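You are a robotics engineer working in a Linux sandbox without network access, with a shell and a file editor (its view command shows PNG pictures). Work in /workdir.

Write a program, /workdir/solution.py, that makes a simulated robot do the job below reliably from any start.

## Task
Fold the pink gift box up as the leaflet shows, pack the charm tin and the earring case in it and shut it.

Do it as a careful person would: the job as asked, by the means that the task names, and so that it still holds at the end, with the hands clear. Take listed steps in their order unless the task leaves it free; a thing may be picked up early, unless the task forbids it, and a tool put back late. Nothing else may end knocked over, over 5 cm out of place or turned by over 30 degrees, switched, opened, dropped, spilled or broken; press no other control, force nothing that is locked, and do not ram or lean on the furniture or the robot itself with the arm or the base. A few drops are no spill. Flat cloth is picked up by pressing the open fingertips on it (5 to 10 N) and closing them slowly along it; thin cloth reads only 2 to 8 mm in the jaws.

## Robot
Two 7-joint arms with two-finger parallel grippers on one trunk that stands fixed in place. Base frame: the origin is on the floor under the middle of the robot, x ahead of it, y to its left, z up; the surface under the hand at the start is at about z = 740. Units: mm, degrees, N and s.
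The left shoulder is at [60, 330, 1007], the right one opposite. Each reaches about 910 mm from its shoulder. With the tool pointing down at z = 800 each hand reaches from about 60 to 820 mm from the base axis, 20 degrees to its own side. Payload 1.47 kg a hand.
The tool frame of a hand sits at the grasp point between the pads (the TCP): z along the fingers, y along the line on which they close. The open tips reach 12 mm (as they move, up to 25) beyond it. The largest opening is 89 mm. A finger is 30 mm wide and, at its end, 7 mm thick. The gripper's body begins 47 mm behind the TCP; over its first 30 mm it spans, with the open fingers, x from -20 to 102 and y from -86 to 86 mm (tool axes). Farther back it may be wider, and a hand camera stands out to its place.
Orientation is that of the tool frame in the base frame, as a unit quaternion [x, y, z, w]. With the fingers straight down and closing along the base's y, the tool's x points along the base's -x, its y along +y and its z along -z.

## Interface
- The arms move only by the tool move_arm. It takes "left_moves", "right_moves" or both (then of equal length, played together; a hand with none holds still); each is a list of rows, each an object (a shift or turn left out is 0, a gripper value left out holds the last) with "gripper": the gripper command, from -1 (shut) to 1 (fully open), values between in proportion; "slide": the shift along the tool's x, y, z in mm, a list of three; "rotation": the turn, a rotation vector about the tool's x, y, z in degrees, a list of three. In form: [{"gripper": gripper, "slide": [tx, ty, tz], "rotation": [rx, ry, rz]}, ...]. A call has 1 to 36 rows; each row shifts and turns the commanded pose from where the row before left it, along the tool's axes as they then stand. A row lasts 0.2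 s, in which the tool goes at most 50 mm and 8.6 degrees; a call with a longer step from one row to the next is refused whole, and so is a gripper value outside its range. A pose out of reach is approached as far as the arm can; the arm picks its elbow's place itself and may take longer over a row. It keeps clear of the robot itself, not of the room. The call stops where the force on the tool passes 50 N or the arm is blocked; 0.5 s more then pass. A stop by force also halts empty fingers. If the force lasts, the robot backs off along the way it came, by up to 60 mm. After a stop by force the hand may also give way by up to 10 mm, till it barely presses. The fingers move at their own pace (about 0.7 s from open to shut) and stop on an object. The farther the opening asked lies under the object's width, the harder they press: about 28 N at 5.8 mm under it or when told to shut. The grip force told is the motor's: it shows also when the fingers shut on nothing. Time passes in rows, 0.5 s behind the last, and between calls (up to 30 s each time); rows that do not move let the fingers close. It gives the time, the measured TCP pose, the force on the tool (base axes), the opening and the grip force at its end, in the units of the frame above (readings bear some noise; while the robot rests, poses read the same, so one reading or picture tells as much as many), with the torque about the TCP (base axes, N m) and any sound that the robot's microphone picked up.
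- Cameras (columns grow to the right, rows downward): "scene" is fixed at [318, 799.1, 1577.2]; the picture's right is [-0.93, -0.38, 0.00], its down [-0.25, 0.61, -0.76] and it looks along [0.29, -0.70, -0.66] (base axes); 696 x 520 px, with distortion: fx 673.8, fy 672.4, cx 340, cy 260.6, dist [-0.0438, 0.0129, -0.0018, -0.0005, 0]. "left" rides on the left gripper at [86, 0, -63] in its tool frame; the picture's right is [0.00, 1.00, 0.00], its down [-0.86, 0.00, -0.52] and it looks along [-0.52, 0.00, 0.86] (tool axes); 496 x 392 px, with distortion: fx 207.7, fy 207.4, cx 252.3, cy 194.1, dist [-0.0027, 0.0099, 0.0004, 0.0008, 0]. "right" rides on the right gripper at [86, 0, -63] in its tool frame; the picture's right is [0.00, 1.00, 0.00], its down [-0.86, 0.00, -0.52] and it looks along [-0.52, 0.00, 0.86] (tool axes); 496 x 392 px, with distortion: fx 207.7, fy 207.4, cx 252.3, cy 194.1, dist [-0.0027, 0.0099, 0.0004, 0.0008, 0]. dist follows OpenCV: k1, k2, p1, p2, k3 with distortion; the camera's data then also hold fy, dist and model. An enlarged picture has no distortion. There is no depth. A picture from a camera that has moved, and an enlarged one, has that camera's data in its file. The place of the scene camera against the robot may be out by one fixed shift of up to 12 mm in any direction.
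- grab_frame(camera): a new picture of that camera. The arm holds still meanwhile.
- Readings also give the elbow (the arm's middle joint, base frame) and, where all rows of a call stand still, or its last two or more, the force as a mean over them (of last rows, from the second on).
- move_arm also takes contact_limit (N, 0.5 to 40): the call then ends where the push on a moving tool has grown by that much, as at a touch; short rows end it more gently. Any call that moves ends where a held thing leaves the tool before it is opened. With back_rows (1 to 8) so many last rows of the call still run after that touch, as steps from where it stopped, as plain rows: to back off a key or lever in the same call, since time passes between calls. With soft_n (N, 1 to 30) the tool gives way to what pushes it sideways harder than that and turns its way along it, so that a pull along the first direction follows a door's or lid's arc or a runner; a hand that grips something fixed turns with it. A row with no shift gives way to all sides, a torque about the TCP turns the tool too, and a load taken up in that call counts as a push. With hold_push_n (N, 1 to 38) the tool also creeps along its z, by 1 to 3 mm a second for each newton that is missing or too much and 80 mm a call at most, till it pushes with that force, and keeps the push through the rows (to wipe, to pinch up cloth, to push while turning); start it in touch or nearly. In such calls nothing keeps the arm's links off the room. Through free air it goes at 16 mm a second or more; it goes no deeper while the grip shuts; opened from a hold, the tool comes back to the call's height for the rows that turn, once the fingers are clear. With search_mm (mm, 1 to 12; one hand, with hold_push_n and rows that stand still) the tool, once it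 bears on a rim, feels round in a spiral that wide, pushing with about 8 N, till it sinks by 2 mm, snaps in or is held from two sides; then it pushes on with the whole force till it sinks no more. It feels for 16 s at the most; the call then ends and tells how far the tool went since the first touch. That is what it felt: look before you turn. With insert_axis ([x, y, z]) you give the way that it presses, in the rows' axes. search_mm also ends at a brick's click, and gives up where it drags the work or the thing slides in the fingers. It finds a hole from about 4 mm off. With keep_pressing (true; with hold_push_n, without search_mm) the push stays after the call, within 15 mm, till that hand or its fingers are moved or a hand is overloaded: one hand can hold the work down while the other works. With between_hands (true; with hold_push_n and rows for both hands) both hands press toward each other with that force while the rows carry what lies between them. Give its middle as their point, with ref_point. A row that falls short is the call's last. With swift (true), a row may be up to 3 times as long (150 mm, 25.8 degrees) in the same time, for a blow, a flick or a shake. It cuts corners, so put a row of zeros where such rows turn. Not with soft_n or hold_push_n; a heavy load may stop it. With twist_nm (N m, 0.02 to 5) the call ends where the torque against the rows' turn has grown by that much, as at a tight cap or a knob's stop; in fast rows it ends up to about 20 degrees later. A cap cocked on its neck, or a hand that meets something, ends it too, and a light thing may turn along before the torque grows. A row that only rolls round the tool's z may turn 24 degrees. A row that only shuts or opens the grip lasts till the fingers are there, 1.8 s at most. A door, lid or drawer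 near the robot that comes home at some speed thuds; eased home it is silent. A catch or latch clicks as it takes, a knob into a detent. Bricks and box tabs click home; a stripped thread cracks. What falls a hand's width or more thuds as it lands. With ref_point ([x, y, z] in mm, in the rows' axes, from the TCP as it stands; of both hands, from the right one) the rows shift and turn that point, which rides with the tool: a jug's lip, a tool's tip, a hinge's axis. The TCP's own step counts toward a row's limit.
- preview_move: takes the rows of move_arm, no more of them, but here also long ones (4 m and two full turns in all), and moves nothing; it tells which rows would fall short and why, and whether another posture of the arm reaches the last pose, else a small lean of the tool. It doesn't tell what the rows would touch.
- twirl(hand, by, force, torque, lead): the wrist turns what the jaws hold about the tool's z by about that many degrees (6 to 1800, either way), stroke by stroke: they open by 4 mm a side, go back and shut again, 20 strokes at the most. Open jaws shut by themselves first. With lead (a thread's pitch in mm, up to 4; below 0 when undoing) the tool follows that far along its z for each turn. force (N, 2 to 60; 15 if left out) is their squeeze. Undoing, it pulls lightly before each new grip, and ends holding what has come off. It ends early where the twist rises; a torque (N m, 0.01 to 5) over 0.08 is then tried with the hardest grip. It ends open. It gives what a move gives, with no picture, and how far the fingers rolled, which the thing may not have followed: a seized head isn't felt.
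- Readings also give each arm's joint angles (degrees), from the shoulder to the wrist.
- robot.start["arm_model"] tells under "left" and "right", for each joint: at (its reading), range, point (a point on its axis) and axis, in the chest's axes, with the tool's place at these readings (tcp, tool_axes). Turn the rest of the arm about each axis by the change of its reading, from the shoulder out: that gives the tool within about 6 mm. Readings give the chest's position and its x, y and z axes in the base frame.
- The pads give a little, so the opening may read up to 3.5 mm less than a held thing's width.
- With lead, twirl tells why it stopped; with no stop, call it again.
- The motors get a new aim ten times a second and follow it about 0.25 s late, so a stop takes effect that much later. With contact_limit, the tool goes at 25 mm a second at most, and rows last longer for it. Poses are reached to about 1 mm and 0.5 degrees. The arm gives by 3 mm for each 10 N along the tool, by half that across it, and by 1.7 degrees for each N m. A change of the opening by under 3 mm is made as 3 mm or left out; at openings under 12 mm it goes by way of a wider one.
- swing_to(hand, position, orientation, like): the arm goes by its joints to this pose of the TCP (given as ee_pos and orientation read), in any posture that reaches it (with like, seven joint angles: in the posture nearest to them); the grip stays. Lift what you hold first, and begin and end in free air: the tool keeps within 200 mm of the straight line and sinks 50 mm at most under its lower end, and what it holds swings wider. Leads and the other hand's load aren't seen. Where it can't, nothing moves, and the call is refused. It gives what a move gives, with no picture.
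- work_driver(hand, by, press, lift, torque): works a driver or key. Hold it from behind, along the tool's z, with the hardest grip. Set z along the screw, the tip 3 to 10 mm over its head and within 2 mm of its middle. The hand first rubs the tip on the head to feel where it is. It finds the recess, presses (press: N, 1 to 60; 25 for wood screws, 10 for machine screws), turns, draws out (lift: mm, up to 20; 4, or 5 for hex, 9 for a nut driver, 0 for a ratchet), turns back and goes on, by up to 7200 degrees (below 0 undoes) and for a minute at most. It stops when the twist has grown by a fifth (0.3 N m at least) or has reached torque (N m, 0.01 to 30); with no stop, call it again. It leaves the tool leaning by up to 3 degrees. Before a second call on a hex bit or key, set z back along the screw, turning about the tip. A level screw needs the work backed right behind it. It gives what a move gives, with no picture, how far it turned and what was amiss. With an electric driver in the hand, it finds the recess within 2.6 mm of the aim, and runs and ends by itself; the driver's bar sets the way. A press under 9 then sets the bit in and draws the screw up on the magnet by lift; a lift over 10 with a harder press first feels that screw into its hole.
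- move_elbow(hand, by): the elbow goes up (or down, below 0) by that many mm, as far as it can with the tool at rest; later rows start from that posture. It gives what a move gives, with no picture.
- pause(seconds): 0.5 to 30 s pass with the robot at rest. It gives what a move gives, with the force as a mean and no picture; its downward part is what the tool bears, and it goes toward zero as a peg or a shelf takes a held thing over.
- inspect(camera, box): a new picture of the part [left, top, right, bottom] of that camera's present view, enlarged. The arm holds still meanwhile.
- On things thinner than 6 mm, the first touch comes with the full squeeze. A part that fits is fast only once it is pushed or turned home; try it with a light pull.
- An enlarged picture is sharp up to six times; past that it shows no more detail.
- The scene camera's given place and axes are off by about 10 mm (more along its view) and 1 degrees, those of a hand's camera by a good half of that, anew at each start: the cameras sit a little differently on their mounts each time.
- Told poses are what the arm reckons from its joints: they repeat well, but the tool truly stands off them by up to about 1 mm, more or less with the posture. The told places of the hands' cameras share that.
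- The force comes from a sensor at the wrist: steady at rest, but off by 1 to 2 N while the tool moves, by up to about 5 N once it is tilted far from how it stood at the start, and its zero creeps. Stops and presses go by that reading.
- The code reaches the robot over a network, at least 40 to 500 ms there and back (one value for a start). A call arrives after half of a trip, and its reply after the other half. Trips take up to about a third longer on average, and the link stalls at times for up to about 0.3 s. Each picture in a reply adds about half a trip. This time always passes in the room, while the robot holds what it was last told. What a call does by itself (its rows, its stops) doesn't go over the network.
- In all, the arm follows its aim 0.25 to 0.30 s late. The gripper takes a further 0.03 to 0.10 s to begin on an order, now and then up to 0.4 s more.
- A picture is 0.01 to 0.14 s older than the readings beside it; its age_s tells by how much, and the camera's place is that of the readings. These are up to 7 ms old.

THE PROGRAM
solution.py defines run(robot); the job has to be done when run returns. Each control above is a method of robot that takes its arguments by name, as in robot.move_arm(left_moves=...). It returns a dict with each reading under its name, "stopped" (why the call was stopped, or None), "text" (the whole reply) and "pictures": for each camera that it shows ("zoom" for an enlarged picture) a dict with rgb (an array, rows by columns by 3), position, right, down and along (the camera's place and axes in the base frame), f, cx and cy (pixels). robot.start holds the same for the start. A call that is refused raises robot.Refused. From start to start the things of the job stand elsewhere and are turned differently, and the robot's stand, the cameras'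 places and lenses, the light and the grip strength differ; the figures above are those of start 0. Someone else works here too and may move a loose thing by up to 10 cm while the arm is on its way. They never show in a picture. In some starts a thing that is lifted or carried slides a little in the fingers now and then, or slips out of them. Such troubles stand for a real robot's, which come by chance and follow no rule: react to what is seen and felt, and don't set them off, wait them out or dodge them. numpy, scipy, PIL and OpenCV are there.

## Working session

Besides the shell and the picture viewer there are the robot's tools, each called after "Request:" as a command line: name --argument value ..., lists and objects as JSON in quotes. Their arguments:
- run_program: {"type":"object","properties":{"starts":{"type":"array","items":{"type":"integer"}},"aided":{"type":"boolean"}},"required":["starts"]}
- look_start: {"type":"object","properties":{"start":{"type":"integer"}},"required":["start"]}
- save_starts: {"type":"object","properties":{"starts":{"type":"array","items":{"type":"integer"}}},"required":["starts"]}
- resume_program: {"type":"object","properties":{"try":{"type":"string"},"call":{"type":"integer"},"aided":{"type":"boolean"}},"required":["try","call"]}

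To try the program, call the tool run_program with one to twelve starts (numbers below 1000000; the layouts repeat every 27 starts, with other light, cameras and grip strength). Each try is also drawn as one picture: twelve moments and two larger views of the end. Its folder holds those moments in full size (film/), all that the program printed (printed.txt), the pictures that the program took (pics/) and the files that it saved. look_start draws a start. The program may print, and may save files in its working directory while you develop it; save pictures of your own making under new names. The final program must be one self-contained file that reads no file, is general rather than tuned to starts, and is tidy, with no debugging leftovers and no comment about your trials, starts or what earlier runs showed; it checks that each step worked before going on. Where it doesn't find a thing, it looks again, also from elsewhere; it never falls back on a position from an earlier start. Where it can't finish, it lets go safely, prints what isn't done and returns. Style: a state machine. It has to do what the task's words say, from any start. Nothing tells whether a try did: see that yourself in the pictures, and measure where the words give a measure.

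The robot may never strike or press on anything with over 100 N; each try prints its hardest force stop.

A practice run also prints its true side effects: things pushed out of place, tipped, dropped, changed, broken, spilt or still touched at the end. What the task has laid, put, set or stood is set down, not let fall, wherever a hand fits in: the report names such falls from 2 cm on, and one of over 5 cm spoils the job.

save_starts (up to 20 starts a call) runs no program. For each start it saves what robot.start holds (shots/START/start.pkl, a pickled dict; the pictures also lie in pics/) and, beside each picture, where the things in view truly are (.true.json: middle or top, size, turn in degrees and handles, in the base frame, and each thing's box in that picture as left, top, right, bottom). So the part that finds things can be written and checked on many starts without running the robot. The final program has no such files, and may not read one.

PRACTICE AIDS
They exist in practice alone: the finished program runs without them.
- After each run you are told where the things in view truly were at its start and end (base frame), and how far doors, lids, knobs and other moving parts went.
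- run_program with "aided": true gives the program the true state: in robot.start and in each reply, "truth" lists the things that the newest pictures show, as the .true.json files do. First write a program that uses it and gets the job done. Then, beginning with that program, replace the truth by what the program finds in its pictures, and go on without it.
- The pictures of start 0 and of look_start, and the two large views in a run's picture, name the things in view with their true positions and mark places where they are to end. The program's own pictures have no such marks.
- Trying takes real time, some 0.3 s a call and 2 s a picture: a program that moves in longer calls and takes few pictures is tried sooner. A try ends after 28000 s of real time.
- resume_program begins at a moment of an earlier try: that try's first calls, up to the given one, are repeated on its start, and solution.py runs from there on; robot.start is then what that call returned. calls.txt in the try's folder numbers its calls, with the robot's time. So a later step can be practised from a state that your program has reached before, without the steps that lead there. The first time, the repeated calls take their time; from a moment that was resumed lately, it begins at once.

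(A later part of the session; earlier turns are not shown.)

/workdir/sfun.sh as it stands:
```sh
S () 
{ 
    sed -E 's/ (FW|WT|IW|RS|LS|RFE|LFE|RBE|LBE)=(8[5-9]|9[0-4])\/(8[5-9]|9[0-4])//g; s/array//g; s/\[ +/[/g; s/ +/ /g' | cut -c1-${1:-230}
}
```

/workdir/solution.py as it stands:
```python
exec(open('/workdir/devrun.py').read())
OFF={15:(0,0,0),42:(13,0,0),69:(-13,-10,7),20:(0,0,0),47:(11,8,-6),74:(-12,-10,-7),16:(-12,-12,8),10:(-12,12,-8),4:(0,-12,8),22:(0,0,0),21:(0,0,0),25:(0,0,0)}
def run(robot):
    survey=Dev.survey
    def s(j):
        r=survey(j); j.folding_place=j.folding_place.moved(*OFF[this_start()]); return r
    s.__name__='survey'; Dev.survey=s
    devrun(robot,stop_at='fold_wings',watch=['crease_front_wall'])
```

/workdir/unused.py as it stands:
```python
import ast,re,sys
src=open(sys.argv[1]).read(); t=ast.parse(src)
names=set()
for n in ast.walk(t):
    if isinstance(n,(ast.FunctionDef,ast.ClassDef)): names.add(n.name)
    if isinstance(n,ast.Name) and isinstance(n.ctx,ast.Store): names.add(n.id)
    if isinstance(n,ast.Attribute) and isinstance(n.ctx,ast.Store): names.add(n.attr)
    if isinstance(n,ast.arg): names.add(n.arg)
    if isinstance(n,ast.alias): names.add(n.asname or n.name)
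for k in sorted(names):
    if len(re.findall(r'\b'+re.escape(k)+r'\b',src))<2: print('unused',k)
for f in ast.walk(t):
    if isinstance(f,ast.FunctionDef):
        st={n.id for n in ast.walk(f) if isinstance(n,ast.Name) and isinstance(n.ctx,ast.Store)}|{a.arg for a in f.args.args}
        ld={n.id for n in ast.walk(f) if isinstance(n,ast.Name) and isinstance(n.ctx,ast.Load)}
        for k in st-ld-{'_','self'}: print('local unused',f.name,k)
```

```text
truly, at the start (base frame, mm): pink gift box middle [585.0, -58.0, 741.0], turned -126.0 degrees; charm tin middle [488.0, 204.0, 748.0], turned 125.0 degrees; pink gift box inside top [586.0, -59.0, 743.0], turned -126.0 degrees; earring case middle [591.0, -318.0, 748.0], turned -138.0 degrees; pink gift box right back ear middle [596.0, -199.0, 741.0], turned to 0.0 degrees (shut 90.0, open 0.0); pink gift box right side middle [522.0, -145.0, 741.0], turned to -0.0 degrees (shut 90.0, open 0.0); pink gift box right lid wing middle [675.0, -243.0, 741.0], turned to 0.0 degrees (shut 90.0, open 0.0); pink gift box back wall middle [660.0, -113.0, 741.0], turned to -0.0 degrees (shut 90.0, open 0.0); pink gift box right front ear middle [447.0, -90.0, 741.0], turned to -0.0 degrees (shut 90.0, open 0.0); pink gift box lid middle [730.0, -164.0, 741.0], turned to -0.0 degrees (shut 90.0, open 0.0); pink gift box inner wall middle [464.0, 30.0, 741.0], turned to -0.0 degrees (shut 90.0, open 0.0); pink gift box wall top middle [487.0, 14.0, 741.0], turned to -0.0 degrees (shut 90.0, open 0.0); pink gift box left front ear middle [574.0, 83.0, 741.0], turned to -0.0 degrees (shut 90.0, open 0.0); pink gift box lid flap middle [796.0, -213.0, 741.0], turned to 0.0 degrees (shut 90.0, open 0.0); pink gift box front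 wall middle [511.0, -4.0, 741.0], turned to -0.0 degrees (shut 90.0, open 0.0); pink gift box left back ear middle [722.0, -26.0, 741.0], turned to 0.0 degrees (shut 90.0, open 0.0)
truly, at the end (base frame, mm): pink gift box middle [495.0, -10.0, 742.0], turned -84.0 degrees; charm tin middle [539.0, 379.0, 748.0], turned 125.0 degrees; pink gift box inside top [496.0, -10.0, 743.0], turned -84.0 degrees; earring case middle [565.0, -350.0, 748.0], turned -139.0 degrees; pink gift box right side middle [502.0, -92.0, 767.0], turned to 89.5 degrees (shut 90.0, open 0.0); pink gift box left side middle [487.0, 71.0, 767.0], turned to 89.5 degrees (shut 90.0, open 0.0); pink gift box left back ear middle [552.0, 49.0, 768.0], turned to 90.7 degrees (shut 90.0, open 0.0); pink gift box right back ear middle [562.0, -57.0, 768.0], turned to 90.8 degrees (shut 90.0, open 0.0); pink gift box right front ear middle [436.0, -69.0, 767.0], turned to 89.6 degrees (shut 90.0, open 0.0); pink gift box wall top middle [431.0, -16.0, 792.0], turned to 92.0 degrees (shut 90.0, open 0.0); pink gift box left front ear middle [426.0, 36.0, 767.0], turned to 89.6 degrees (shut 90.0, open 0.0); pink gift box inner wall middle [435.0, -16.0, 767.0], turned to 87.2 degrees (shut 90.0, open 0.0); pink gift box front wall middle [428.0, -17.0, 767.0], turned to 89.4 degrees (shut 90.0, open 0.0); pink gift box back wall middle [586.0, -1.0, 742.0], turned to -0.4 degrees (shut 90.0, open 0.0); pink gift box left lid wing middle [667.0, 103.0, 742.0], turned to 0.0 degrees (shut 90.0, open 0.0); pink gift box right lid wing middle [685.0, -88.0, 742.0], turned to 0.0 degrees (shut 90.0, open 0.0)
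truly, parts that move: pink gift box right back ear turns from 90 (shut) to 0 (open) degrees: 0 at the start, -1.7 to 172 on the way, 90.8 at the end; pink gift box right side turns from 90 (shut) to 0 (open) degrees: -0 at the start, -0 to 135.3 on the way, 89.5 at the end; pink gift box right lid wing turns from 90 (shut) to 0 (open) degrees: 0 at the start, 0 to 0 on the way, 0 at the end; pink gift box back wall turns from 90 (shut) to 0 (open) degrees: -0 at the start, -0.4 to 0.2 on the way, -0.4 at the end; pink gift box right front ear turns from 90 (shut) to 0 (open) degrees: -0 at the start, -1.8 to 153.8 on the way, 89.6 at the end; pink gift box lid turns from 90 (shut) to 0 (open) degrees: -0 at the start, -0.1 to 0.3 on the way, 0.3 at the end; pink gift box inner wall turns from 90 (shut) to 0 (open) degrees: -0 at the start, -0 to 109.9 on the way, 87.2 at the end; pink gift box wall top turns from 90 (shut) to 0 (open) degrees: -0 at the start, -0 to 97.2 on the way, 92 at the end
log 082

start 22: the program ran to its end; ended at 426 s after 183 calls; force stops 0; side effects: none; picture: runs/070_start22/film.png
truly, at the start (base frame, mm): pink gift box middle [579.0, 7.0, 741.0], turned -118.0 degrees; charm tin middle [659.0, 333.0, 748.0], turned 169.0 degrees; pink gift box inside top [581.0, 6.0, 743.0], turned -118.0 degrees; earring case middle [596.0, -252.0, 748.0], turned 14.0 degrees; pink gift box right side middle [530.0, -88.0, 741.0], turned to -0.0 degrees (shut 90.0, open 0.0); pink gift box right back ear middle [611.0, -131.0, 741.0], turned to 0.0 degrees (shut 90.0, open 0.0); pink gift box right front ear middle [448.0, -45.0, 741.0], turned to -0.0 degrees (shut 90.0, open 0.0); pink gift box right lid wing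 middle [696.0, -163.0, 741.0], turned to 0.0 degrees (shut 90.0, open 0.0); pink gift box back wall middle [661.0, -36.0, 741.0], turned to -0.0 degrees (shut 90.0, open 0.0); pink gift box lid middle [738.0, -76.0, 741.0], turned to -0.0 degrees (shut 90.0, open 0.0); pink gift box front wall middle [498.0, 49.0, 741.0], turned to -0.0 degrees (shut 90.0, open 0.0); pink gift box wall top middle [472.0, 63.0, 741.0], turned to -0.0 degrees (shut 90.0, open 0.0); pink gift box inner wall middle [447.0, 76.0, 741.0], turned to -0.0 degrees (shut 90.0, open 0.0); pink gift box lid flap middle [811.0, -115.0, 741.0], turned to 0.0 degrees (shut 90.0, open 0.0); pink gift box left side middle [629.0, 102.0, 741.0], turned to -0.0 degrees (shut 90.0, open 0.0); pink gift box left back ear middle [710.0, 59.0, 741.0], turned to 0.0 degrees (shut 90.0, open 0.0)
truly, at the end (base frame, mm): pink gift box middle [513.0, 5.0, 742.0], turned -93.0 degrees; charm tin middle [657.0, 365.0, 748.0], turned 169.0 degrees; pink gift box inside top [515.0, 5.0, 743.0], turned -93.0 degrees; earring case middle [626.0, -306.0, 748.0], turned 14.0 degrees; pink gift box left side middle [518.0, 87.0, 767.0], turned to 89.5 degrees (shut 90.0, open 0.0); pink gift box right side middle [508.0, -76.0, 767.0], turned to 89.5 degrees (shut 90.0, open 0.0); pink gift box left back ear middle [580.0, 55.0, 767.0], turned to 90.2 degrees (shut 90.0, open 0.0); pink gift box right back ear middle [573.0, -51.0, 767.0], turned to 90.8 degrees (shut 90.0, open 0.0); pink gift box left front ear middle [453.0, 62.0, 767.0], turned to 89.6 degrees (shut 90.0, open 0.0); pink gift box wall top middle [450.0, 9.0, 792.0], turned to 92.1 degrees (shut 90.0, open 0.0); pink gift box right front ear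 middle [447.0, -43.0, 767.0], turned to 89.6 degrees (shut 90.0, open 0.0); pink gift box inner wall middle [454.0, 9.0, 767.0], turned to 87.0 degrees (shut 90.0, open 0.0); pink gift box front wall middle [447.0, 9.0, 767.0], turned to 89.4 degrees (shut 90.0, open 0.0); pink gift box back wall middle [606.0, 0.0, 742.0], turned to -0.3 degrees (shut 90.0, open 0.0); pink gift box right lid wing middle [690.0, -101.0, 742.0], turned to 0.0 degrees (shut 90.0, open 0.0); pink gift box left lid wing middle [701.0, 90.0, 742.0], turned to 0.0 degrees (shut 90.0, open 0.0)
truly, parts that move: pink gift box right side turns from 90 (shut) to 0 (open) degrees: -0 at the start, -0 to 135.4 on the way, 89.5 at the end; pink gift box right back ear turns from 90 (shut) to 0 (open) degrees: 0 at the start, -1.9 to 172 on the way, 90.8 at the end; pink gift box right front ear turns from 90 (shut) to 0 (open) degrees: -0 at the start, -1.9 to 151.2 on the way, 89.6 at the end; pink gift box right lid wing turns from 90 (shut) to 0 (open) degrees: 0 at the start, 0 to 0 on the way, 0 at the end; pink gift box back wall turns from 90 (shut) to 0 (open) degrees: -0 at the start, -0.3 to 0.2 on the way, -0.3 at the end; pink gift box lid turns from 90 (shut) to 0 (open) degrees: -0 at the start, -0.1 to 0.3 on the way, 0.3 at the end; pink gift box front wall turns from 90 (shut) to 0 (open) degrees: -0 at the start, -0 to 90.5 on the way, 89.4 at the end; pink gift box wall top turns from 90 (shut) to 0 (open) degrees: -0 at the start, -0 to 92.1 on the way, 92.1 at the end
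log 077

start 21: the program ran to its end; ended at 368 s after 164 calls; force stops 0; side effects: none; picture: runs/070_start21/film.png
truly, at the start (base frame, mm): pink gift box middle [529.0, 27.0, 741.0], turned -97.0 degrees; charm tin middle [531.0, 275.0, 748.0], turned 51.0 degrees; pink gift box inside top [531.0, 27.0, 743.0], turned -97.0 degrees; earring case middle [484.0, -339.0, 748.0], turned -147.0 degrees; pink gift box left front ear middle [451.0, 144.0, 741.0], turned to -0.0 degrees (shut 90.0, open 0.0); pink gift box right front ear middle [424.0, -68.0, 741.0], turned to -0.0 degrees (shut 90.0, open 0.0); pink gift box left side middle [543.0, 133.0, 741.0], turned to -0.0 degrees (shut 90.0, open 0.0); pink gift box wall top middle [409.0, 42.0, 741.0], turned to -0.0 degrees (shut 90.0, open 0.0); pink gift box right side middle [516.0, -80.0, 741.0], turned to -0.0 degrees (shut 90.0, open 0.0); pink gift box front wall middle [438.0, 38.0, 741.0], turned to -0.0 degrees (shut 90.0, open 0.0); pink gift box inner wall middle [381.0, 45.0, 741.0], turned to -0.0 degrees (shut 90.0, open 0.0); pink gift box right back ear middle [607.0, -91.0, 741.0], turned to 0.0 degrees (shut 90.0, open 0.0); pink gift box left back ear middle [634.0, 121.0, 741.0], turned to 0.0 degrees (shut 90.0, open 0.0); pink gift box back wall middle [621.0, 15.0, 741.0], turned to -0.0 degrees (shut 90.0, open 0.0); pink gift box right lid wing middle [698.0, -91.0, 741.0], turned to 0.0 degrees (shut 90.0, open 0.0); pink gift box left lid wing middle [722.0, 99.0, 741.0], turned to 0.0 degrees (shut 90.0, open 0.0)
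truly, at the end (base frame, mm): pink gift box middle [448.0, 5.0, 742.0], turned -94.0 degrees; charm tin middle [552.0, 382.0, 748.0], turned 55.0 degrees; pink gift box inside top [450.0, 5.0, 743.0], turned -94.0 degrees; earring case middle [484.0, -339.0, 748.0], turned -147.0 degrees; pink gift box left side middle [453.0, 85.0, 767.0], turned to 91.5 degrees (shut 90.0, open 0.0); pink gift box right side middle [443.0, -76.0, 767.0], turned to 91.5 degrees (shut 90.0, open 0.0); pink gift box left back ear middle [515.0, 53.0, 766.0], turned to 89.1 degrees (shut 90.0, open 0.0); pink gift box right back ear middle [508.0, -51.0, 766.0], turned to 90.0 degrees (shut 90.0, open 0.0); pink gift box left front ear middle [388.0, 60.0, 766.0], turned to 89.6 degrees (shut 90.0, open 0.0); pink gift box wall top middle [385.0, 9.0, 792.0], turned to 93.8 degrees (shut 90.0, open 0.0); pink gift box right front ear middle [382.0, -43.0, 766.0], turned to 89.6 degrees (shut 90.0, open 0.0); pink gift box inner wall middle [389.0, 8.0, 767.0], turned to 85.4 degrees (shut 90.0, open 0.0); pink gift box front wall middle [382.0, 9.0, 767.0], turned to 89.5 degrees (shut 90.0, open 0.0); pink gift box back wall middle [540.0, -1.0, 742.0], turned to -0.3 degrees (shut 90.0, open 0.0); pink gift box right lid wing middle [624.0, -102.0, 742.0], turned to 0.1 degrees (shut 90.0, open 0.0); pink gift box left lid wing middle [636.0, 89.0, 742.0], turned to 0.1 degrees (shut 90.0, open 0.0)
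truly, parts that move: pink gift box left front ear turns from 90 (shut) to 0 (open) degrees: -0 at the start, -1 to 152 on the way, 89.6 at the end; pink gift box right front ear turns from 90 (shut) to 0 (open) degrees: -0 at the start, -2.9 to 151.6 on the way, 89.6 at the end; pink gift box left side turns from 90 (shut) to 0 (open) degrees: -0 at the start, -0 to 134.7 on the way, 91.5 at the end; pink gift box wall top turns from 90 (shut) to 0 (open) degrees: -0 at the start, -0 to 97.1 on the way, 93.8 at the end; pink gift box right side turns from 90 (shut) to 0 (open) degrees: -0 at the start, -0 to 136 on the way, 91.5 at the end; pink gift box front wall turns from 90 (shut) to 0 (open) degrees: -0 at the start, -0 to 90.2 on the way, 89.5 at the end; pink gift box inner wall turns from 90 (shut) to 0 (open) degrees: -0 at the start, -0 to 110 on the way, 85.4 at the end; pink gift box right back ear turns from 90 (shut) to 0 (open) degrees: 0 at the start, -2.9 to 172 on the way, 90 at the end
log 076
Trouble in making room: the charm tin is not in the fingers

start 25: the program ran to its end; ended at 373 s after 162 calls; force stops 0; side effects: none; picture: runs/070_start25/film.png
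truly, at the start (base frame, mm): pink gift box middle [568.0, -69.0, 741.0], turned -83.0 degrees; charm tin middle [517.0, 131.0, 748.0], turned -117.0 degrees; pink gift box inside top [570.0, -68.0, 743.0], turned -83.0 degrees; earring case middle [722.0, -265.0, 748.0], turned -59.0 degrees; pink gift box left front ear middle [464.0, 27.0, 741.0], turned to -0.0 degrees (shut 90.0, open 0.0); pink gift box left side middle [556.0, 38.0, 741.0], turned to -0.0 degrees (shut 90.0, open 0.0); pink gift box right front ear middle [489.0, -186.0, 741.0], turned to -0.0 degrees (shut 90.0, open 0.0); pink gift box inner wall middle [419.0, -86.0, 741.0], turned to -0.0 degrees (shut 90.0, open 0.0); pink gift box wall top middle [448.0, -83.0, 741.0], turned to -0.0 degrees (shut 90.0, open 0.0); pink gift box front wall middle [476.0, -79.0, 741.0], turned to -0.0 degrees (shut 90.0, open 0.0); pink gift box right side middle [580.0, -175.0, 741.0], turned to -0.0 degrees (shut 90.0, open 0.0); pink gift box left back ear middle [647.0, 48.0, 741.0], turned to 0.0 degrees (shut 90.0, open 0.0); pink gift box back wall middle [660.0, -58.0, 741.0], turned to -0.0 degrees (shut 90.0, open 0.0); pink gift box right back ear middle [672.0, -164.0, 741.0], turned to 0.0 degrees (shut 90.0, open 0.0); pink gift box left lid wing middle [738.0, 48.0, 741.0], turned to 0.0 degrees (shut 90.0, open 0.0)
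truly, at the end (base frame, mm): pink gift box middle [498.0, -4.0, 742.0], turned -87.0 degrees; charm tin middle [552.0, 379.0, 748.0], turned -117.0 degrees; pink gift box inside top [500.0, -4.0, 743.0], turned -87.0 degrees; earring case middle [716.0, -304.0, 748.0], turned -59.0 degrees; pink gift box right side middle [503.0, -86.0, 767.0], turned to 89.3 degrees (shut 90.0, open 0.0); pink gift box left side middle [494.0, 77.0, 767.0], turned to 89.3 degrees (shut 90.0, open 0.0); pink gift box left back ear middle [558.0, 52.0, 768.0], turned to 90.3 degrees (shut 90.0, open 0.0); pink gift box right back ear middle [564.0, -54.0, 768.0], turned to 90.4 degrees (shut 90.0, open 0.0); pink gift box right front ear middle [438.0, -60.0, 767.0], turned to 89.6 degrees (shut 90.0, open 0.0); pink gift box wall top middle [435.0, -8.0, 792.0], turned to 90.7 degrees (shut 90.0, open 0.0); pink gift box left front ear middle [432.0, 45.0, 767.0], turned to 89.6 degrees (shut 90.0, open 0.0); pink gift box inner wall middle [439.0, -8.0, 767.0], turned to 88.5 degrees (shut 90.0, open 0.0); pink gift box front wall middle [432.0, -8.0, 767.0], turned to 89.4 degrees (shut 90.0, open 0.0); pink gift box back wall middle [591.0, 1.0, 742.0], turned to -0.4 degrees (shut 90.0, open 0.0); pink gift box left lid wing middle [675.0, 101.0, 742.0], turned to 0.0 degrees (shut 90.0, open 0.0); pink gift box right lid wing middle [686.0, -90.0, 742.0], turned to 0.0 degrees (shut 90.0, open 0.0)
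truly, parts that move: pink gift box left front ear turns from 90 (shut) to 0 (open) degrees: -0 at the start, -1 to 153.8 on the way, 89.6 at the end; pink gift box left side turns from 90 (shut) to 0 (open) degrees: -0 at the start, -0.1 to 134.7 on the way, 89.3 at the end; pink gift box right front ear turns from 90 (shut) to 0 (open) degrees: -0 at the start, -3.1 to 152.9 on the way, 89.6 at the end; pink gift box inner wall turns from 90 (shut) to 0 (open) degrees: -0 at the start, -0 to 111 on the way, 88.5 at the end; pink gift box wall top turns from 90 (shut) to 0 (open) degrees: -0 at the start, -0 to 90.7 on the way, 90.7 at the end; pink gift box front wall turns from 90 (shut) to 0 (open) degrees: -0 at the start, -0 to 90.5 on the way, 89.4 at the end; pink gift box right side turns from 90 (shut) to 0 (open) degrees: -0 at the start, -0 to 136.1 on the way, 89.3 at the end; pink gift box left back ear turns from 90 (shut) to 0 (open) degrees: 0 at the start, -1 to 172 on the way, 90.3 at the end
log 079
```

```bash
cd /workdir; . ./sfun.sh; ./sm 76 77 78 79 80 81 82 83 84 85 86 87; for n in 084 080 087 085 078; do echo "## $n"; grep -E "^[0-9]+ +\. g|crease_front" logs/$n.txt | sed -E 's/ (RS|LS|RFE|LFE|RBE|LBE)=[0-9]+\/[0-9]+//g' | S 190; done; cat jstat.py
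```

```text
--- 76 0 /workdir/runs/070_start21 Sun Dec 27 20:59:37 2026
33 clear_space TROUBLE the charm tin is not in the fingers | -97.0 err[-0.4 -0.3] -0.2 
157 !! heard: click, click
164 end t=368 Sun Dec 27 21:10:52 2026 | -94.0 err[-0.7 0.2] 0.4 WT=94/90 IW=85/89 RS=92/89 LS=92/91
--- 77 0 /workdir/runs/070_start22 Sun Dec 27 20:59:38 2026
176 !! heard: click, click
183 end t=426 Sun Dec 27 21:12:20 2026 | -93.0 err[-0.9 1.3] -0.5 WT=92/90 IW=87/89
--- 78 0 /workdir/runs/070_start74 Sun Dec 27 20:59:38 2026
166 !! heard: click, click
172 end t=415 Sun Dec 27 21:12:04 2026 | -97.0 err[1.3 0.5] -0.1 WT=94/90 IW=85/89
--- 79 0 /workdir/runs/070_start25 Sun Dec 27 20:59:38 2026
155 !! heard: click, click
162 end t=373 Sun Dec 27 21:11:14 2026 | -87.0 err[-0.2 0.3] 0.2 RBE=90/82
--- 80 0 /workdir/runs/070_start42 Sun Dec 27 21:00:13 2026
156 !! heard: click, click
163 end t=375 Sun Dec 27 21:10:56 2026 | -93.0 err[-0.7 -0.3] 0.1 WT=92/90 IW=87/89 RBE=87/91
--- 81 0 /workdir/runs/070_start10 Sun Dec 27 21:00:23 2026
31 take TROUBLE the charm tin is not in the fingers | -97.0 err[-1.9 0.5] -0.4 
31 clear_space TROUBLE the charm tin is not in the fingers | -97.0 err[-1.9 0.5] -0.4 
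167 !! heard: click, click
174 end t=364 Sun Dec 27 21:10:49 2026 | -98.0 err[-0.9 0.4] -0.2 WT=92/90 IW=87/89
--- 82 0 /workdir/runs/070_start4 Sun Dec 27 21:00:24 2026
168 !! heard: click, click
175 end t=432 Sun Dec 27 21:12:36 2026 | -84.0 err[1.4 -1.7] -0.5 WT=92/90 IW=87/89
--- 83 0 /workdir/runs/070_start16 Sun Dec 27 21:00:24 2026
192 !! heard: click, click
199 end t=482 Sun Dec 27 21:14:03 2026 | -80.0 err[0.2 0.2] 0.0 WT=92/90 RS=90/88
--- 84 0 /workdir/runs/070_start15 Sun Dec 27 21:01:00 2026
167 !! heard: click, click
174 end t=403 Sun Dec 27 21:12:17 2026 | -91.0 err[1.3 -0.1] -0.2
--- 85 0 /workdir/runs/070_start47 Sun Dec 27 21:01:14 2026
166 !! heard: click, click
173 end t=429 Sun Dec 27 21:12:49 2026 | -96.0 err[-0. -0.1] 0.1 WT=93/90 IW=86/89 RBE=92/91 LBE=91/92
--- 86 0 /workdir/runs/070_start20 Sun Dec 27 21:01:16 2026
165 !! heard: click, click
173 end t=407 Sun Dec 27 21:13:01 2026 | -90.0 err[-0.6 0.1] 0.1 WT=92/90 IW=87/89
--- 87 0 /workdir/runs/070_start69 Sun Dec 27 21:01:16 2026
162 !! heard: click, click
169 end t=432 Sun Dec 27 21:12:53 2026 | -87.0 err[-0.6 0.3] 0.2 RS=89/88 RBE=92/91 LBE=92/91
## 084
143 . g20 r[14.5 -198.1 11. ] F[0.3 -0.6 0.3] oF[-1. -3.9 21.8] w0.0 | true [432.0, 2.0, 741.0] -91.0 err[0.3 -0.1] -0.3
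144 . g20 r[15.1 -183.9 -34.7] F[0.3 -0.4 0.4] oF[-1. -3.8 21.7] w0.0 | true [432.0, 2.0, 741.0] -91.0 err[0.3 -0.1] -0.3
145 . g21 r[15.2 -69.1 85.2] F[0.1 -1.7 -0.5] oF[-0.7 -3.4 20.9] w0.0 | true [432.0, 2.0, 741.0] -91.0 err[0.3 -0.1] -0.3 FW=89/0 WT=6/0 IW=6/0
146 . g20 r[15.3 -155.9 34.5] F[0.5 -0.7 -0.1] oF[-0.7 -3.1 20.8] w0.0 | true [432.0, 2.0, 741.0] -91.0 err[0.3 -0.1] -0.3 FW=43/0
146 crease_front_wall r[15.3 -155.9 34.5] F[0.5 -0.7 -0.1] oF[-0.7 -3.1 20.8] w0.0 | true [432.0, 2.0, 741.0] -91.0 err[0.3 -0.1] -0.3 FW=43/0
## 080
133 . g18 r[14.7 -199.3 10. ] F[0.3 -0.1 0. ] oF[1.5 -1.7 18.4] w0.0 | true [447.0, 6.0, 741.0] -93.0 err[0.2 0.1] -0.2
134 . g18 r[14. -184.5 -35.6] F[0.3 -0.4 0.3] oF[1.1 -1.7 19.1] w0.0 | true [447.0, 6.0, 741.0] -93.0 err[0.2 0.1] -0.2
135 . g18 r[15.3 -69.8 84.3] F[1.3 -1.4 -0.3] oF[0.7 3. 15.9] w0.0 | true [451.0, 6.0, 741.0] -92.0 err[0.4 -3.9] -1.2 FW=86/0 WT=7/0 IW=6/0
136 . g18 r[14.9 -156.4 33. ] F[0.8 -0.2 0.1] oF[0.8 3. 16.5] w0.0 | true [451.0, 6.0, 741.0] -92.0 err[0.4 -3.9] -1.2 FW=40/0
136 crease_front_wall r[14.9 -156.4 33. ] F[0.8 -0.2 0.1] oF[0.8 3. 16.5] w0.0 | true [451.0, 6.0, 741.0] -92.0 err[0.4 -3.9] -1.2 FW=40/0
## 087
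138 . g21 r[15.5 -198.1 10.5] F[-0.1 -0.1 -0.2] oF[-1.8 -3. 18.3] w0.0 | true [423.0, -6.0, 741.0] -86.0 err[-0.6 -0.2] -0.5
139 . g20 r[16.1 -183.1 -35.7] F[0.2 -0.3 0. ] oF[-1.6 -2.7 18. ] w0.0 | true [423.0, -6.0, 741.0] -86.0 err[-0.6 -0.2] -0.5
140 . g20 r[15.6 -69.2 85.1] F[-0.1 -1.5 -0.1] oF[-1.2 -1.5 17.4] w0.0 | true [424.0, -6.0, 741.0] -86.0 err[-0.7 -1.2] -0.5 FW=88/0 WT=6/0 IW=6/0
141 . g21 r[15.6 -155.9 33.4] F[-0.1 -0.1 -0.5] oF[-1. -1.4 17.6] w0.0 | true [424.0, -6.0, 741.0] -86.0 err[-0.7 -1.2] -0.5 FW=42/0
141 crease_front_wall r[15.6 -155.9 33.4] F[-0.1 -0.1 -0.5] oF[-1. -1.4 17.6] w0.0 | true [424.0, -6.0, 741.0] -86.0 err[-0.7 -1.2] -0.5 FW=42/0
## 085
141 . g17 r[14.8 -197.7 10.6] F[-0. 0.4 0.4] oF[0.2 -3.7 21.6] w0.0 | true [445.0, 8.0, 741.0] -96.0 err[-0. 0.6] 0.0
142 . g18 r[14.7 -182.9 -35.3] F[-0.1 0.2 0.1] oF[-0.1 -3.8 22.2] w0.0 | true [445.0, 8.0, 741.0] -96.0 err[-0. 0.6] 0.0
143 . g17 r[14.9 -68.8 85.6] F[-0. -0.7 0.3] oF[0.1 -1.6 20.4] w0.0 | true [447.0, 8.0, 741.0] -96.0 err[0.2 -1.4] 0.0 FW=88/0 WT=6/0 IW=6/0
144 . g17 r[15.3 -155.4 34. ] F[-0.1 0.2 0.4] oF[0.2 -1.5 20.6] w0.0 | true [447.0, 8.0, 741.0] -96.0 err[0.2 -1.4] 0.0 FW=42/0
144 crease_front_wall r[15.3 -155.4 34. ] F[-0.1 0.2 0.4] oF[0.2 -1.5 20.6] w0.0 | true [447.0, 8.0, 741.0] -96.0 err[0.2 -1.4] 0.0 FW=42/0
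## 078
142 . g20 r[15.4 -199.1 10.3] F[-0.2 -0.2 -0.1] oF[0.4 -3.8 20.7] w0.0 | true [423.0, -10.0, 741.0] -97.0 err[0.7 0.1] -0.1
143 . g20 r[15.5 -183.9 -35.3] F[0.1 -0.1 -0.1] oF[0.3 -3.5 21.2] w0.0 | true [423.0, -10.0, 741.0] -97.0 err[0.7 0.1] -0.1
144 . g21 r[15.5 -69.7 84.9] F[-0.1 -0.8 0.3] oF[0.6 -3. 20.3] w0.0 | true [423.0, -10.0, 741.0] -97.0 err[0.7 0.1] -0.1 FW=89/0 WT=6/0 IW=5/0
145 . g20 r[16.1 -157.6 33.4] F[0.2 0.1 0. ] oF[0.5 -2.6 19.8] w0.0 | true [423.0, -10.0, 741.0] -97.0 err[0.7 0.1] -0.1 FW=44/0
145 crease_front_wall r[16.1 -157.6 33.4] F[0.2 0.1 0. ] oF[0.5 -2.6 19.8] w0.0 | true [423.0, -10.0, 741.0] -97.0 err[0.7 0.1] -0.1 FW=44/0
import sys,collections
W=collections.defaultdict(list)
for n in sys.argv[1:]:
    for l in open(f'jl/{int(n):03d}.txt'):
        a,e,fn=l.split('|'); a=a.split(); q=list(map(float,a[2:])); e=list(map(float,e.split())); fn=fn.strip()
        why=[f'J{i+1}' for i in(0,2,4,6) if abs(q[i])>160]+(['elbowy'] if abs(e[1])>490 else [])+(['J4'] if q[3]>168 else [])
        if why: W[(a[1],fn,' '.join(why))].append((n,a[0],q,e))
for k,v in sorted(W.items(),key=lambda kv:-len(kv[1])): print(len(v),k,sorted({x[0] for x in v}),v[0][1:])
```

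```bash
cd /workdir; . ./sfun.sh; python jstat.py $(seq 76 87); sed -n 2,12p logs/081.txt | S 260; sed -n 2,12p logs/076.txt | S 260; sed -n 25,45p runs/070_start10/calls.txt; grep -l "not in the fingers" logs/*.txt | while read f; do echo $f $(head -1 $f | cut -d' ' -f2) $(grep -h "not in the fingers" $f | cut -d'|' -f1 | tr '\n' ';'); done
```

```text
1 ('r', 'go<crease_front_wall<roll_front_wall', 'J4') ['83'] ('169', [0.0, -15.0, 65.0, 169.0, -10.0, 7.0, 156.0], [7.0, -282.0, 1296.0])
1 ('r', 'crease_front_wall<roll_front_wall<run', 'J7') ['83'] ('170', [-57.0, -18.0, 117.0, 165.0, -25.0, -6.0, 167.0], [37.0, -207.0, 1277.0])
26 == survey P1 446.0 [0. 0.1 -0. -0.2 -2. -2.7] [-0.2 0.6 -0.5 -2.7 1.4 2.8] -> clear_space | true [503.0, 11.0, 741.0] -97.0 err[-1.9 0.5] -0.4 
31 take TROUBLE the charm tin is not in the fingers | true [503.0, 11.0, 741.0] -97.0 err[-1.9 0.5] -0.4 
31 clear_space TROUBLE the charm tin is not in the fingers | true [503.0, 11.0, 741.0] -97.0 err[-1.9 0.5] -0.4 
36 look 0.98 | true [503.0, 11.0, 741.0] -97.0 err[-1.7 0.7] -0.3 
38 search | true [503.0, 11.0, 741.0] -97.0 err[-1.7 0.7] -0.3 
38 recover | true [503.0, 11.0, 741.0] -97.0 err[-1.7 0.7] -0.3 
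43 take[('earri', ([536.8, -239.3]), 2.9, [537.0, -240.0, 748.0]), ('charm', ([551.3, 224.3]), 4.0, [551.0, 223.0, 749.0])] l[-216. 20.4 3.8] F[0. 0. 0.3] oF[0. 0.6 0.2] w49.9 | true [503.0, 11.0, 741.0] -97.0 err[-1.7 0.7] -0.3 
47 stop stopped in row 7 (left hand): the force on the tool changed 
49 set_down[('earri', ([536.8, -239.3]), 2.9, [537.0, -240.0, 748.0]), ('charm', ([550.9, 379.8]), inf, [551.0, 379.0, 748.0])] l[-370.8 -1.1 78.9] F[-0. 0. 0.1] oF[0.1 0.6 0.3] w72.9 | true [503.0, 11.0, 741.0] -97.0 err[-1.7 0.7] -0.3 
56 take[('earri', ([536.6, -239.8]), 3.8, [536.0, -240.0, 749.0]), ('charm', ([550.9, 379.8]), inf, [551.0, 379.0, 748.0])] r[245.3 64.2 3.8] F[0.3 0.6 0.4] oF[0.2 0.1 -0. ] w45.3 | true [503.0, 11.0, 741.0] -97.0 err[-1.7 0.7] -0.3 
60 stop stopped in row 7 (right hand): the force on the tool changed
26 == survey P1 444.0 [0.3 0.2 1.1 -5. 3.1 3.8] [0.8 0.1 -0.6 3.3 -2. -8.7] -> clear_space | true [529.0, 27.0, 741.0] -97.0 err[-0.4 -0.3] -0.2 
31 take[('charm', ([529.3, 275.2]), 4.1, [531.0, 275.0, 749.0]), ('earri', ([483.4, -340.3]), 4.3, [484.0, -339.0, 748.0])] l[-245.8 -32.6 4.4] F[0.1 0.1 0.1] oF[-0. 0.1 -0.4] w49.9 | true [529.0, 27.0, 741.0] -97.0 err[-0.4 -0.3] -0.2 
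33 stop stopped in row 4 (left hand): the held thing left the tool; 
33 clear_space TROUBLE the charm tin is not in the fingers | true [529.0, 27.0, 741.0] -97.0 err[-0.4 -0.3] -0.2 
38 look 0.98 | true [529.0, 27.0, 741.0] -97.0 err[-0.1 -0.4] -0.1 
40 search | true [529.0, 27.0, 741.0] -97.0 err[-0.1 -0.4] -0.1 
40 recover | true [529.0, 27.0, 741.0] -97.0 err[-0.1 -0.4] -0.1 
45 take[('earri', ([483.4, -340.3]), 4.3, [484.0, -339.0, 748.0]), ('charm', ([534. , 296.1]), 4.1, [536.0, 298.0, 748.0])] l[-269.6 -27.8 4.3] F[0. 0. 0.] oF[0.2 -0. -0.4] w49.7 | true [529.0, 27.0, 741.0] -97.0 err[-0.1 -0.4] -0.1 
49 stop stopped in row 7 (left hand): the force on the tool changed 
51 set_down[('earri', ([483.4, -340.3]), 4.3, [484.0, -339.0, 748.0]), ('charm', ([550.4, 382.6]), inf, [552.0, 382.0, 748.0])] l[-355.6 -22.4 78.9] F[-0.1 0.1 0. ] oF[0.1 -0.1 -0.4] w71.5 | true [529.0, 27.0, 741.0] -97.0 err[-0.1 -0.4] -0.1 
53 == clear_space -> place_blank | true [529.0, 27.0, 741.0] -97.0 err[-0.1 -0.4] -0.1 
25 44.5 s move_arm
26 46.3 s swing_to
27 51.2 s move_arm
28 51.3 s grab_frame
29 52.3 s move_arm
30 54.1 s move_arm
31 55.8 s move_arm
32 57.8 s move_arm
33 59.2 s move_arm
34 60.5 s swing_to
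35 63.1 s move_arm
36 63.2 s grab_frame
37 65.2 s move_arm
38 65.2 s grab_frame
39 67.5 s move_arm
40 67.5 s grab_frame
41 68.6 s move_arm
42 70.3 s move_arm
43 71.7 s move_arm
44 72.7 s move_arm
45 74.8 s move_arm
logs/012.txt press 242 pack TROUBLE the earring case is not in the fingers ; raise Trouble(f'the {item.name} is not in the fingers');<run_path>.Trouble: the earring case is not in the fingers;
logs/013.txt take[('charm', 224 pack_tin TROUBLE the charm tin is not in the fingers ;
logs/033.txt /workdir/runs/062_start16 293 pack_tin TROUBLE the charm tin is not in the fingers ;
logs/044.txt /workdir/runs/063_start13 31 take TROUBLE the charm tin is not in the fingers ;31 clear_space TROUBLE the charm tin is not in the fingers ;
logs/048.txt /workdir/runs/063_start7 33 clear_space TROUBLE the charm tin is not in the fingers ;
logs/053.txt /workdir/runs/063_start12 249 pack_tin TROUBLE the charm tin is not in the fingers ;
logs/055.txt /workdir/runs/064_start15 250 pack_tin TROUBLE the charm tin is not in the fingers ;
logs/071.txt /workdir/runs/069_start19 308 pack_case TROUBLE the earring case is not in the fingers ;
logs/073.txt /workdir/runs/069_start4 298 take TROUBLE the earring case is not in the fingers ;298 pack_case TROUBLE the earring case is not in the fingers ;
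logs/076.txt /workdir/runs/070_start21 33 clear_space TROUBLE the charm tin is not in the fingers ;
logs/081.txt /workdir/runs/070_start10 31 take TROUBLE the charm tin is not in the fingers ;31 clear_space TROUBLE the charm tin is not in the fingers ;
```

```bash
cd /workdir; cat src/[a-h]_*.py > solution.py; python unused.py solution.py; awk 'length>120' solution.py; python -c "import solution"; wc -l solution.py; cp solution.py final_071.py
```

```text
1587 solution.py
```

Request:
run_program --starts '[270,271,272,273,274,275,276,278,285,291,292,293]'

```text
start 270: the program ran to its end; ended at 795 s after 325 calls; force stops 0; side effects: none; picture: runs/071_start270/film.png
truly, at the start (base frame, mm): pink gift box middle [689.0, 13.0, 741.0], turned 39.0 degrees; charm tin middle [753.0, 349.0, 748.0], turned 38.0 degrees; pink gift box inside top [687.0, 14.0, 743.0], turned 39.0 degrees; earring case middle [634.0, -217.0, 748.0], turned 26.0 degrees; capsule sign middle [690.0, 760.0, 788.0], turned -90.0 degrees; sign rest middle [690.0, 760.0, 751.0], turned -90.0 degrees
truly, at the end (base frame, mm): pink gift box inside top [505.0, -23.0, 743.0], turned 0.0 degrees; pink gift box wall top middle [505.0, -89.0, 792.0], turned to 90.8 degrees (shut 90.0, open 0.0); pink gift box front wall middle [505.0, -92.0, 767.0], turned to 89.4 degrees (shut 90.0, open 0.0); pink gift box inner wall middle [505.0, -85.0, 767.0], turned to 88.4 degrees (shut 90.0, open 0.0); pink gift box lid flap middle [505.0, -80.0, 771.0], turned to 86.9 degrees (shut 90.0, open 0.0); pink gift box back wall middle [505.0, 43.0, 767.0], turned to 87.5 degrees (shut 90.0, open 0.0); pink gift box lid middle [505.0, -18.0, 792.0], turned to 92.8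 degrees (shut 90.0, open 0.0); pink gift box left lid wing middle [428.0, -21.0, 773.0], turned to 90.4 degrees (shut 90.0, open 0.0); pink gift box left side middle [423.0, -25.0, 767.0], turned to 89.3 degrees (shut 90.0, open 0.0)
truly, parts that move: pink gift box lid flap turns from 90 (shut) to 0 (open) degrees: 0 at the start, 0 to 118.2 on the way, 86.9 at the end; pink gift box lid turns from 90 (shut) to 0 (open) degrees: -0 at the start, -0.1 to 92.8 on the way, 92.8 at the end; pink gift box right lid wing turns from 90 (shut) to 0 (open) degrees: 0 at the start, 0 to 172 on the way, 90.8 at the end; pink gift box left lid wing turns from 90 (shut) to 0 (open) degrees: 0 at the start, 0 to 172 on the way, 90.4 at the end; pink gift box back wall turns from 90 (shut) to 0 (open) degrees: -0 at the start, -0.6 to 90.5 on the way, 87.5 at the end; pink gift box right back ear turns from 90 (shut) to 0 (open) degrees: 0 at the start, -4.3 to 172 on the way, 89.4 at the end; pink gift box left back ear turns from 90 (shut) to 0 (open) degrees: 0 at the start, -0.1 to 172 on the way, 89.4 at the end; pink gift box right side turns from 90 (shut) to 0 (open) degrees: -0 at the start, -0 to 136.8 on the way, 89.3 at the end

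start 271: the program ran to its end; ended at 701 s after 312 calls; force stops 0; side effects: none; picture: runs/071_start271/film.png
truly, at the start (base frame, mm): pink gift box middle [537.0, -32.0, 741.0], turned -117.0 degrees; charm tin middle [664.0, 202.0, 748.0], turned 140.0 degrees; pink gift box inside top [538.0, -33.0, 743.0], turned -117.0 degrees; earring case middle [656.0, -305.0, 748.0], turned -122.0 degrees; pink gift box right side middle [489.0, -128.0, 741.0], turned to -0.0 degrees (shut 90.0, open 0.0); pink gift box right back ear middle [571.0, -169.0, 741.0], turned to 0.0 degrees (shut 90.0, open 0.0); pink gift box right front ear middle [406.0, -86.0, 741.0], turned to -0.0 degrees (shut 90.0, open 0.0); pink gift box right lid wing middle [657.0, -199.0, 741.0], turned to 0.0 degrees (shut 90.0, open 0.0); pink gift box left front ear middle [502.0, 105.0, 741.0], turned to -0.0 degrees (shut 90.0, open 0.0); pink gift box inner wall middle [403.0, 35.0, 741.0], turned to -0.0 degrees (shut 90.0, open 0.0); pink gift box back wall middle [619.0, -73.0, 741.0], turned to -0.0 degrees (shut 90.0, open 0.0); pink gift box wall top middle [429.0, 22.0, 741.0], turned to -0.0 degrees (shut 90.0, open 0.0); pink gift box front wall middle [454.0, 9.0, 741.0], turned to -0.0 degrees (shut 90.0, open 0.0); pink gift box left side middle [585.0, 64.0, 741.0], turned to -0.0 degrees (shut 90.0, open 0.0); pink gift box lid middle [697.0, -112.0, 741.0], turned to -0.0 degrees (shut 90.0, open 0.0); pink gift box lid flap middle [771.0, -149.0, 741.0], turned to 0.0 degrees (shut 90.0, open 0.0)
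truly, at the end (base frame, mm): pink gift box inside top [502.0, -24.0, 743.0], turned 0.0 degrees; pink gift box wall top middle [502.0, -90.0, 792.0], turned to 91.8 degrees (shut 90.0, open 0.0); pink gift box front wall middle [502.0, -93.0, 767.0], turned to 89.5 degrees (shut 90.0, open 0.0); pink gift box inner wall middle [502.0, -86.0, 767.0], turned to 87.4 degrees (shut 90.0, open 0.0); pink gift box lid flap middle [502.0, -81.0, 770.0], turned to 86.6 degrees (shut 90.0, open 0.0); capsule sign middle [690.0, 610.0, 788.0], turned -90.0 degrees; pink gift box back wall middle [502.0, 42.0, 767.0], turned to 87.6 degrees (shut 90.0, open 0.0); pink gift box lid middle [502.0, -19.0, 792.0], turned to 93.1 degrees (shut 90.0, open 0.0); pink gift box left side middle [420.0, -26.0, 767.0], turned to 90.9 degrees (shut 90.0, open 0.0); pink gift box left lid wing middle [425.0, -22.0, 773.0], turned to 90.4 degrees (shut 90.0, open 0.0)
truly, parts that move: pink gift box right side turns from 90 (shut) to 0 (open) degrees: -0 at the start, -0 to 134.3 on the way, 90.9 at the end; pink gift box right back ear turns from 90 (shut) to 0 (open) degrees: 0 at the start, -0.3 to 172 on the way, 89.5 at the end; pink gift box right front ear turns from 90 (shut) to 0 (open) degrees: -0 at the start, -0.3 to 154.8 on the way, 89.6 at the end; pink gift box right lid wing turns from 90 (shut) to 0 (open) degrees: 0 at the start, 0 to 172 on the way, 89.9 at the end; pink gift box left front ear turns from 90 (shut) to 0 (open) degrees: -0 at the start, -1.9 to 151.5 on the way, 89.6 at the end; pink gift box inner wall turns from 90 (shut) to 0 (open) degrees: -0 at the start, -0 to 110.3 on the way, 87.4 at the end; pink gift box back wall turns from 90 (shut) to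 0 (open) degrees: -0 at the start, -0.6 to 90.5 on the way, 87.6 at the end; pink gift box wall top turns from 90 (shut) to 0 (open) degrees: -0 at the start, -0 to 93.9 on the way, 91.8 at the end

start 272: the program ran to its end; ended at 762 s after 316 calls; force stops 0; side effects: none; picture: runs/071_start272/film.png
truly, at the start (base frame, mm): pink gift box middle [580.0, -91.0, 741.0], turned -76.0 degrees; charm tin middle [467.0, 352.0, 748.0], turned 115.0 degrees; pink gift box inside top [582.0, -91.0, 743.0], turned -76.0 degrees; earring case middle [590.0, -328.0, 748.0], turned -106.0 degrees; pink gift box inner wall middle [435.0, -129.0, 741.0], turned to -0.0 degrees (shut 90.0, open 0.0); pink gift box wall top middle [463.0, -122.0, 741.0], turned to -0.0 degrees (shut 90.0, open 0.0); pink gift box right front ear middle [517.0, -218.0, 741.0], turned to -0.0 degrees (shut 90.0, open 0.0); pink gift box front wall middle [491.0, -114.0, 741.0], turned to -0.0 degrees (shut 90.0, open 0.0); pink gift box right side middle [607.0, -195.0, 741.0], turned to -0.0 degrees (shut 90.0, open 0.0); pink gift box left front ear middle [464.0, -11.0, 741.0], turned to -0.0 degrees (shut 90.0, open 0.0); pink gift box left side middle [553.0, 12.0, 741.0], turned to -0.0 degrees (shut 90.0, open 0.0); pink gift box right back ear middle [696.0, -172.0, 741.0], turned to 0.0 degrees (shut 90.0, open 0.0); pink gift box back wall middle [669.0, -68.0, 741.0], turned to -0.0 degrees (shut 90.0, open 0.0); pink gift box left back ear middle [642.0, 35.0, 741.0], turned to 0.0 degrees (shut 90.0, open 0.0)
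truly, at the end (base frame, mm): pink gift box inside top [503.0, -27.0, 743.0], turned 0.0 degrees; pink gift box wall top middle [503.0, -92.0, 793.0], turned to 89.1 degrees (shut 90.0, open 0.0); pink gift box front wall middle [503.0, -95.0, 767.0], turned to 89.4 degrees (shut 90.0, open 0.0); pink gift box inner wall middle [503.0, -88.0, 767.0], turned to 90.1 degrees (shut 90.0, open 0.0); pink gift box lid flap middle [503.0, -84.0, 772.0], turned to 87.4 degrees (shut 90.0, open 0.0); pink gift box lid middle [503.0, -21.0, 793.0], turned to 92.3 degrees (shut 90.0, open 0.0); pink gift box back wall middle [503.0, 39.0, 767.0], turned to 87.5 degrees (shut 90.0, open 0.0); pink gift box left lid wing middle [426.0, -24.0, 774.0], turned to 90.3 degrees (shut 90.0, open 0.0); pink gift box left side middle [421.0, -28.0, 767.0], turned to 89.2 degrees (shut 90.0, open 0.0)
truly, parts that move: pink gift box inner wall turns from 90 (shut) to 0 (open) degrees: -0 at the start, -0 to 111 on the way, 90.1 at the end; pink gift box wall top turns from 90 (shut) to 0 (open) degrees: -0 at the start, -0 to 91.3 on the way, 89.1 at the end; pink gift box right front ear turns from 90 (shut) to 0 (open) degrees: -0 at the start, -1.4 to 151.3 on the way, 89.6 at the end; pink gift box front wall turns from 90 (shut) to 0 (open) degrees: -0 at the start, -0 to 90.5 on the way, 89.4 at the end; pink gift box right side turns from 90 (shut) to 0 (open) degrees: -0 at the start, -0 to 134.9 on the way, 89.2 at the end; pink gift box left front ear turns from 90 (shut) to 0 (open) degrees: -0 at the start, -3.3 to 149.1 on the way, 89.6 at the end; pink gift box left side turns from 90 (shut) to 0 (open) degrees: -0 at the start, -0.1 to 136.2 on the way, 89.2 at the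 end; pink gift box right back ear turns from 90 (shut) to 0 (open) degrees: 0 at the start, -1.3 to 172 on the way, 89.5 at the end

start 273: the program ran to its end; ended at 690 s after 302 calls; force stops 0; side effects: none; picture: runs/071_start273/film.png
truly, at the start (base frame, mm): pink gift box middle [506.0, 16.0, 741.0], turned -86.0 degrees; charm tin middle [467.0, 224.0, 748.0], turned 131.0 degrees; pink gift box inside top [507.0, 16.0, 743.0], turned -86.0 degrees; earring case middle [488.0, -201.0, 748.0], turned -133.0 degrees; pink gift box right front ear middle [422.0, -98.0, 741.0], turned to -0.0 degrees (shut 90.0, open 0.0); pink gift box right side middle [514.0, -91.0, 741.0], turned to -0.0 degrees (shut 90.0, open 0.0); pink gift box front wall middle [414.0, 9.0, 741.0], turned to -0.0 degrees (shut 90.0, open 0.0); pink gift box wall top middle [385.0, 7.0, 741.0], turned to -0.0 degrees (shut 90.0, open 0.0); pink gift box left side middle [497.0, 123.0, 741.0], turned to -0.0 degrees (shut 90.0, open 0.0); pink gift box left front ear middle [405.0, 116.0, 741.0], turned to -0.0 degrees (shut 90.0, open 0.0); pink gift box inner wall middle [356.0, 4.0, 741.0], turned to -0.0 degrees (shut 90.0, open 0.0); pink gift box right back ear middle [605.0, -83.0, 741.0], turned to 0.0 degrees (shut 90.0, open 0.0); pink gift box left back ear middle [589.0, 130.0, 741.0], turned to 0.0 degrees (shut 90.0, open 0.0); pink gift box back wall middle [598.0, 23.0, 741.0], turned to -0.0 degrees (shut 90.0, open 0.0); pink gift box right lid wing middle [695.0, -65.0, 741.0], turned to 0.0 degrees (shut 90.0, open 0.0); pink gift box left lid wing middle [680.0, 126.0, 741.0], turned to 0.0 degrees (shut 90.0, open 0.0)
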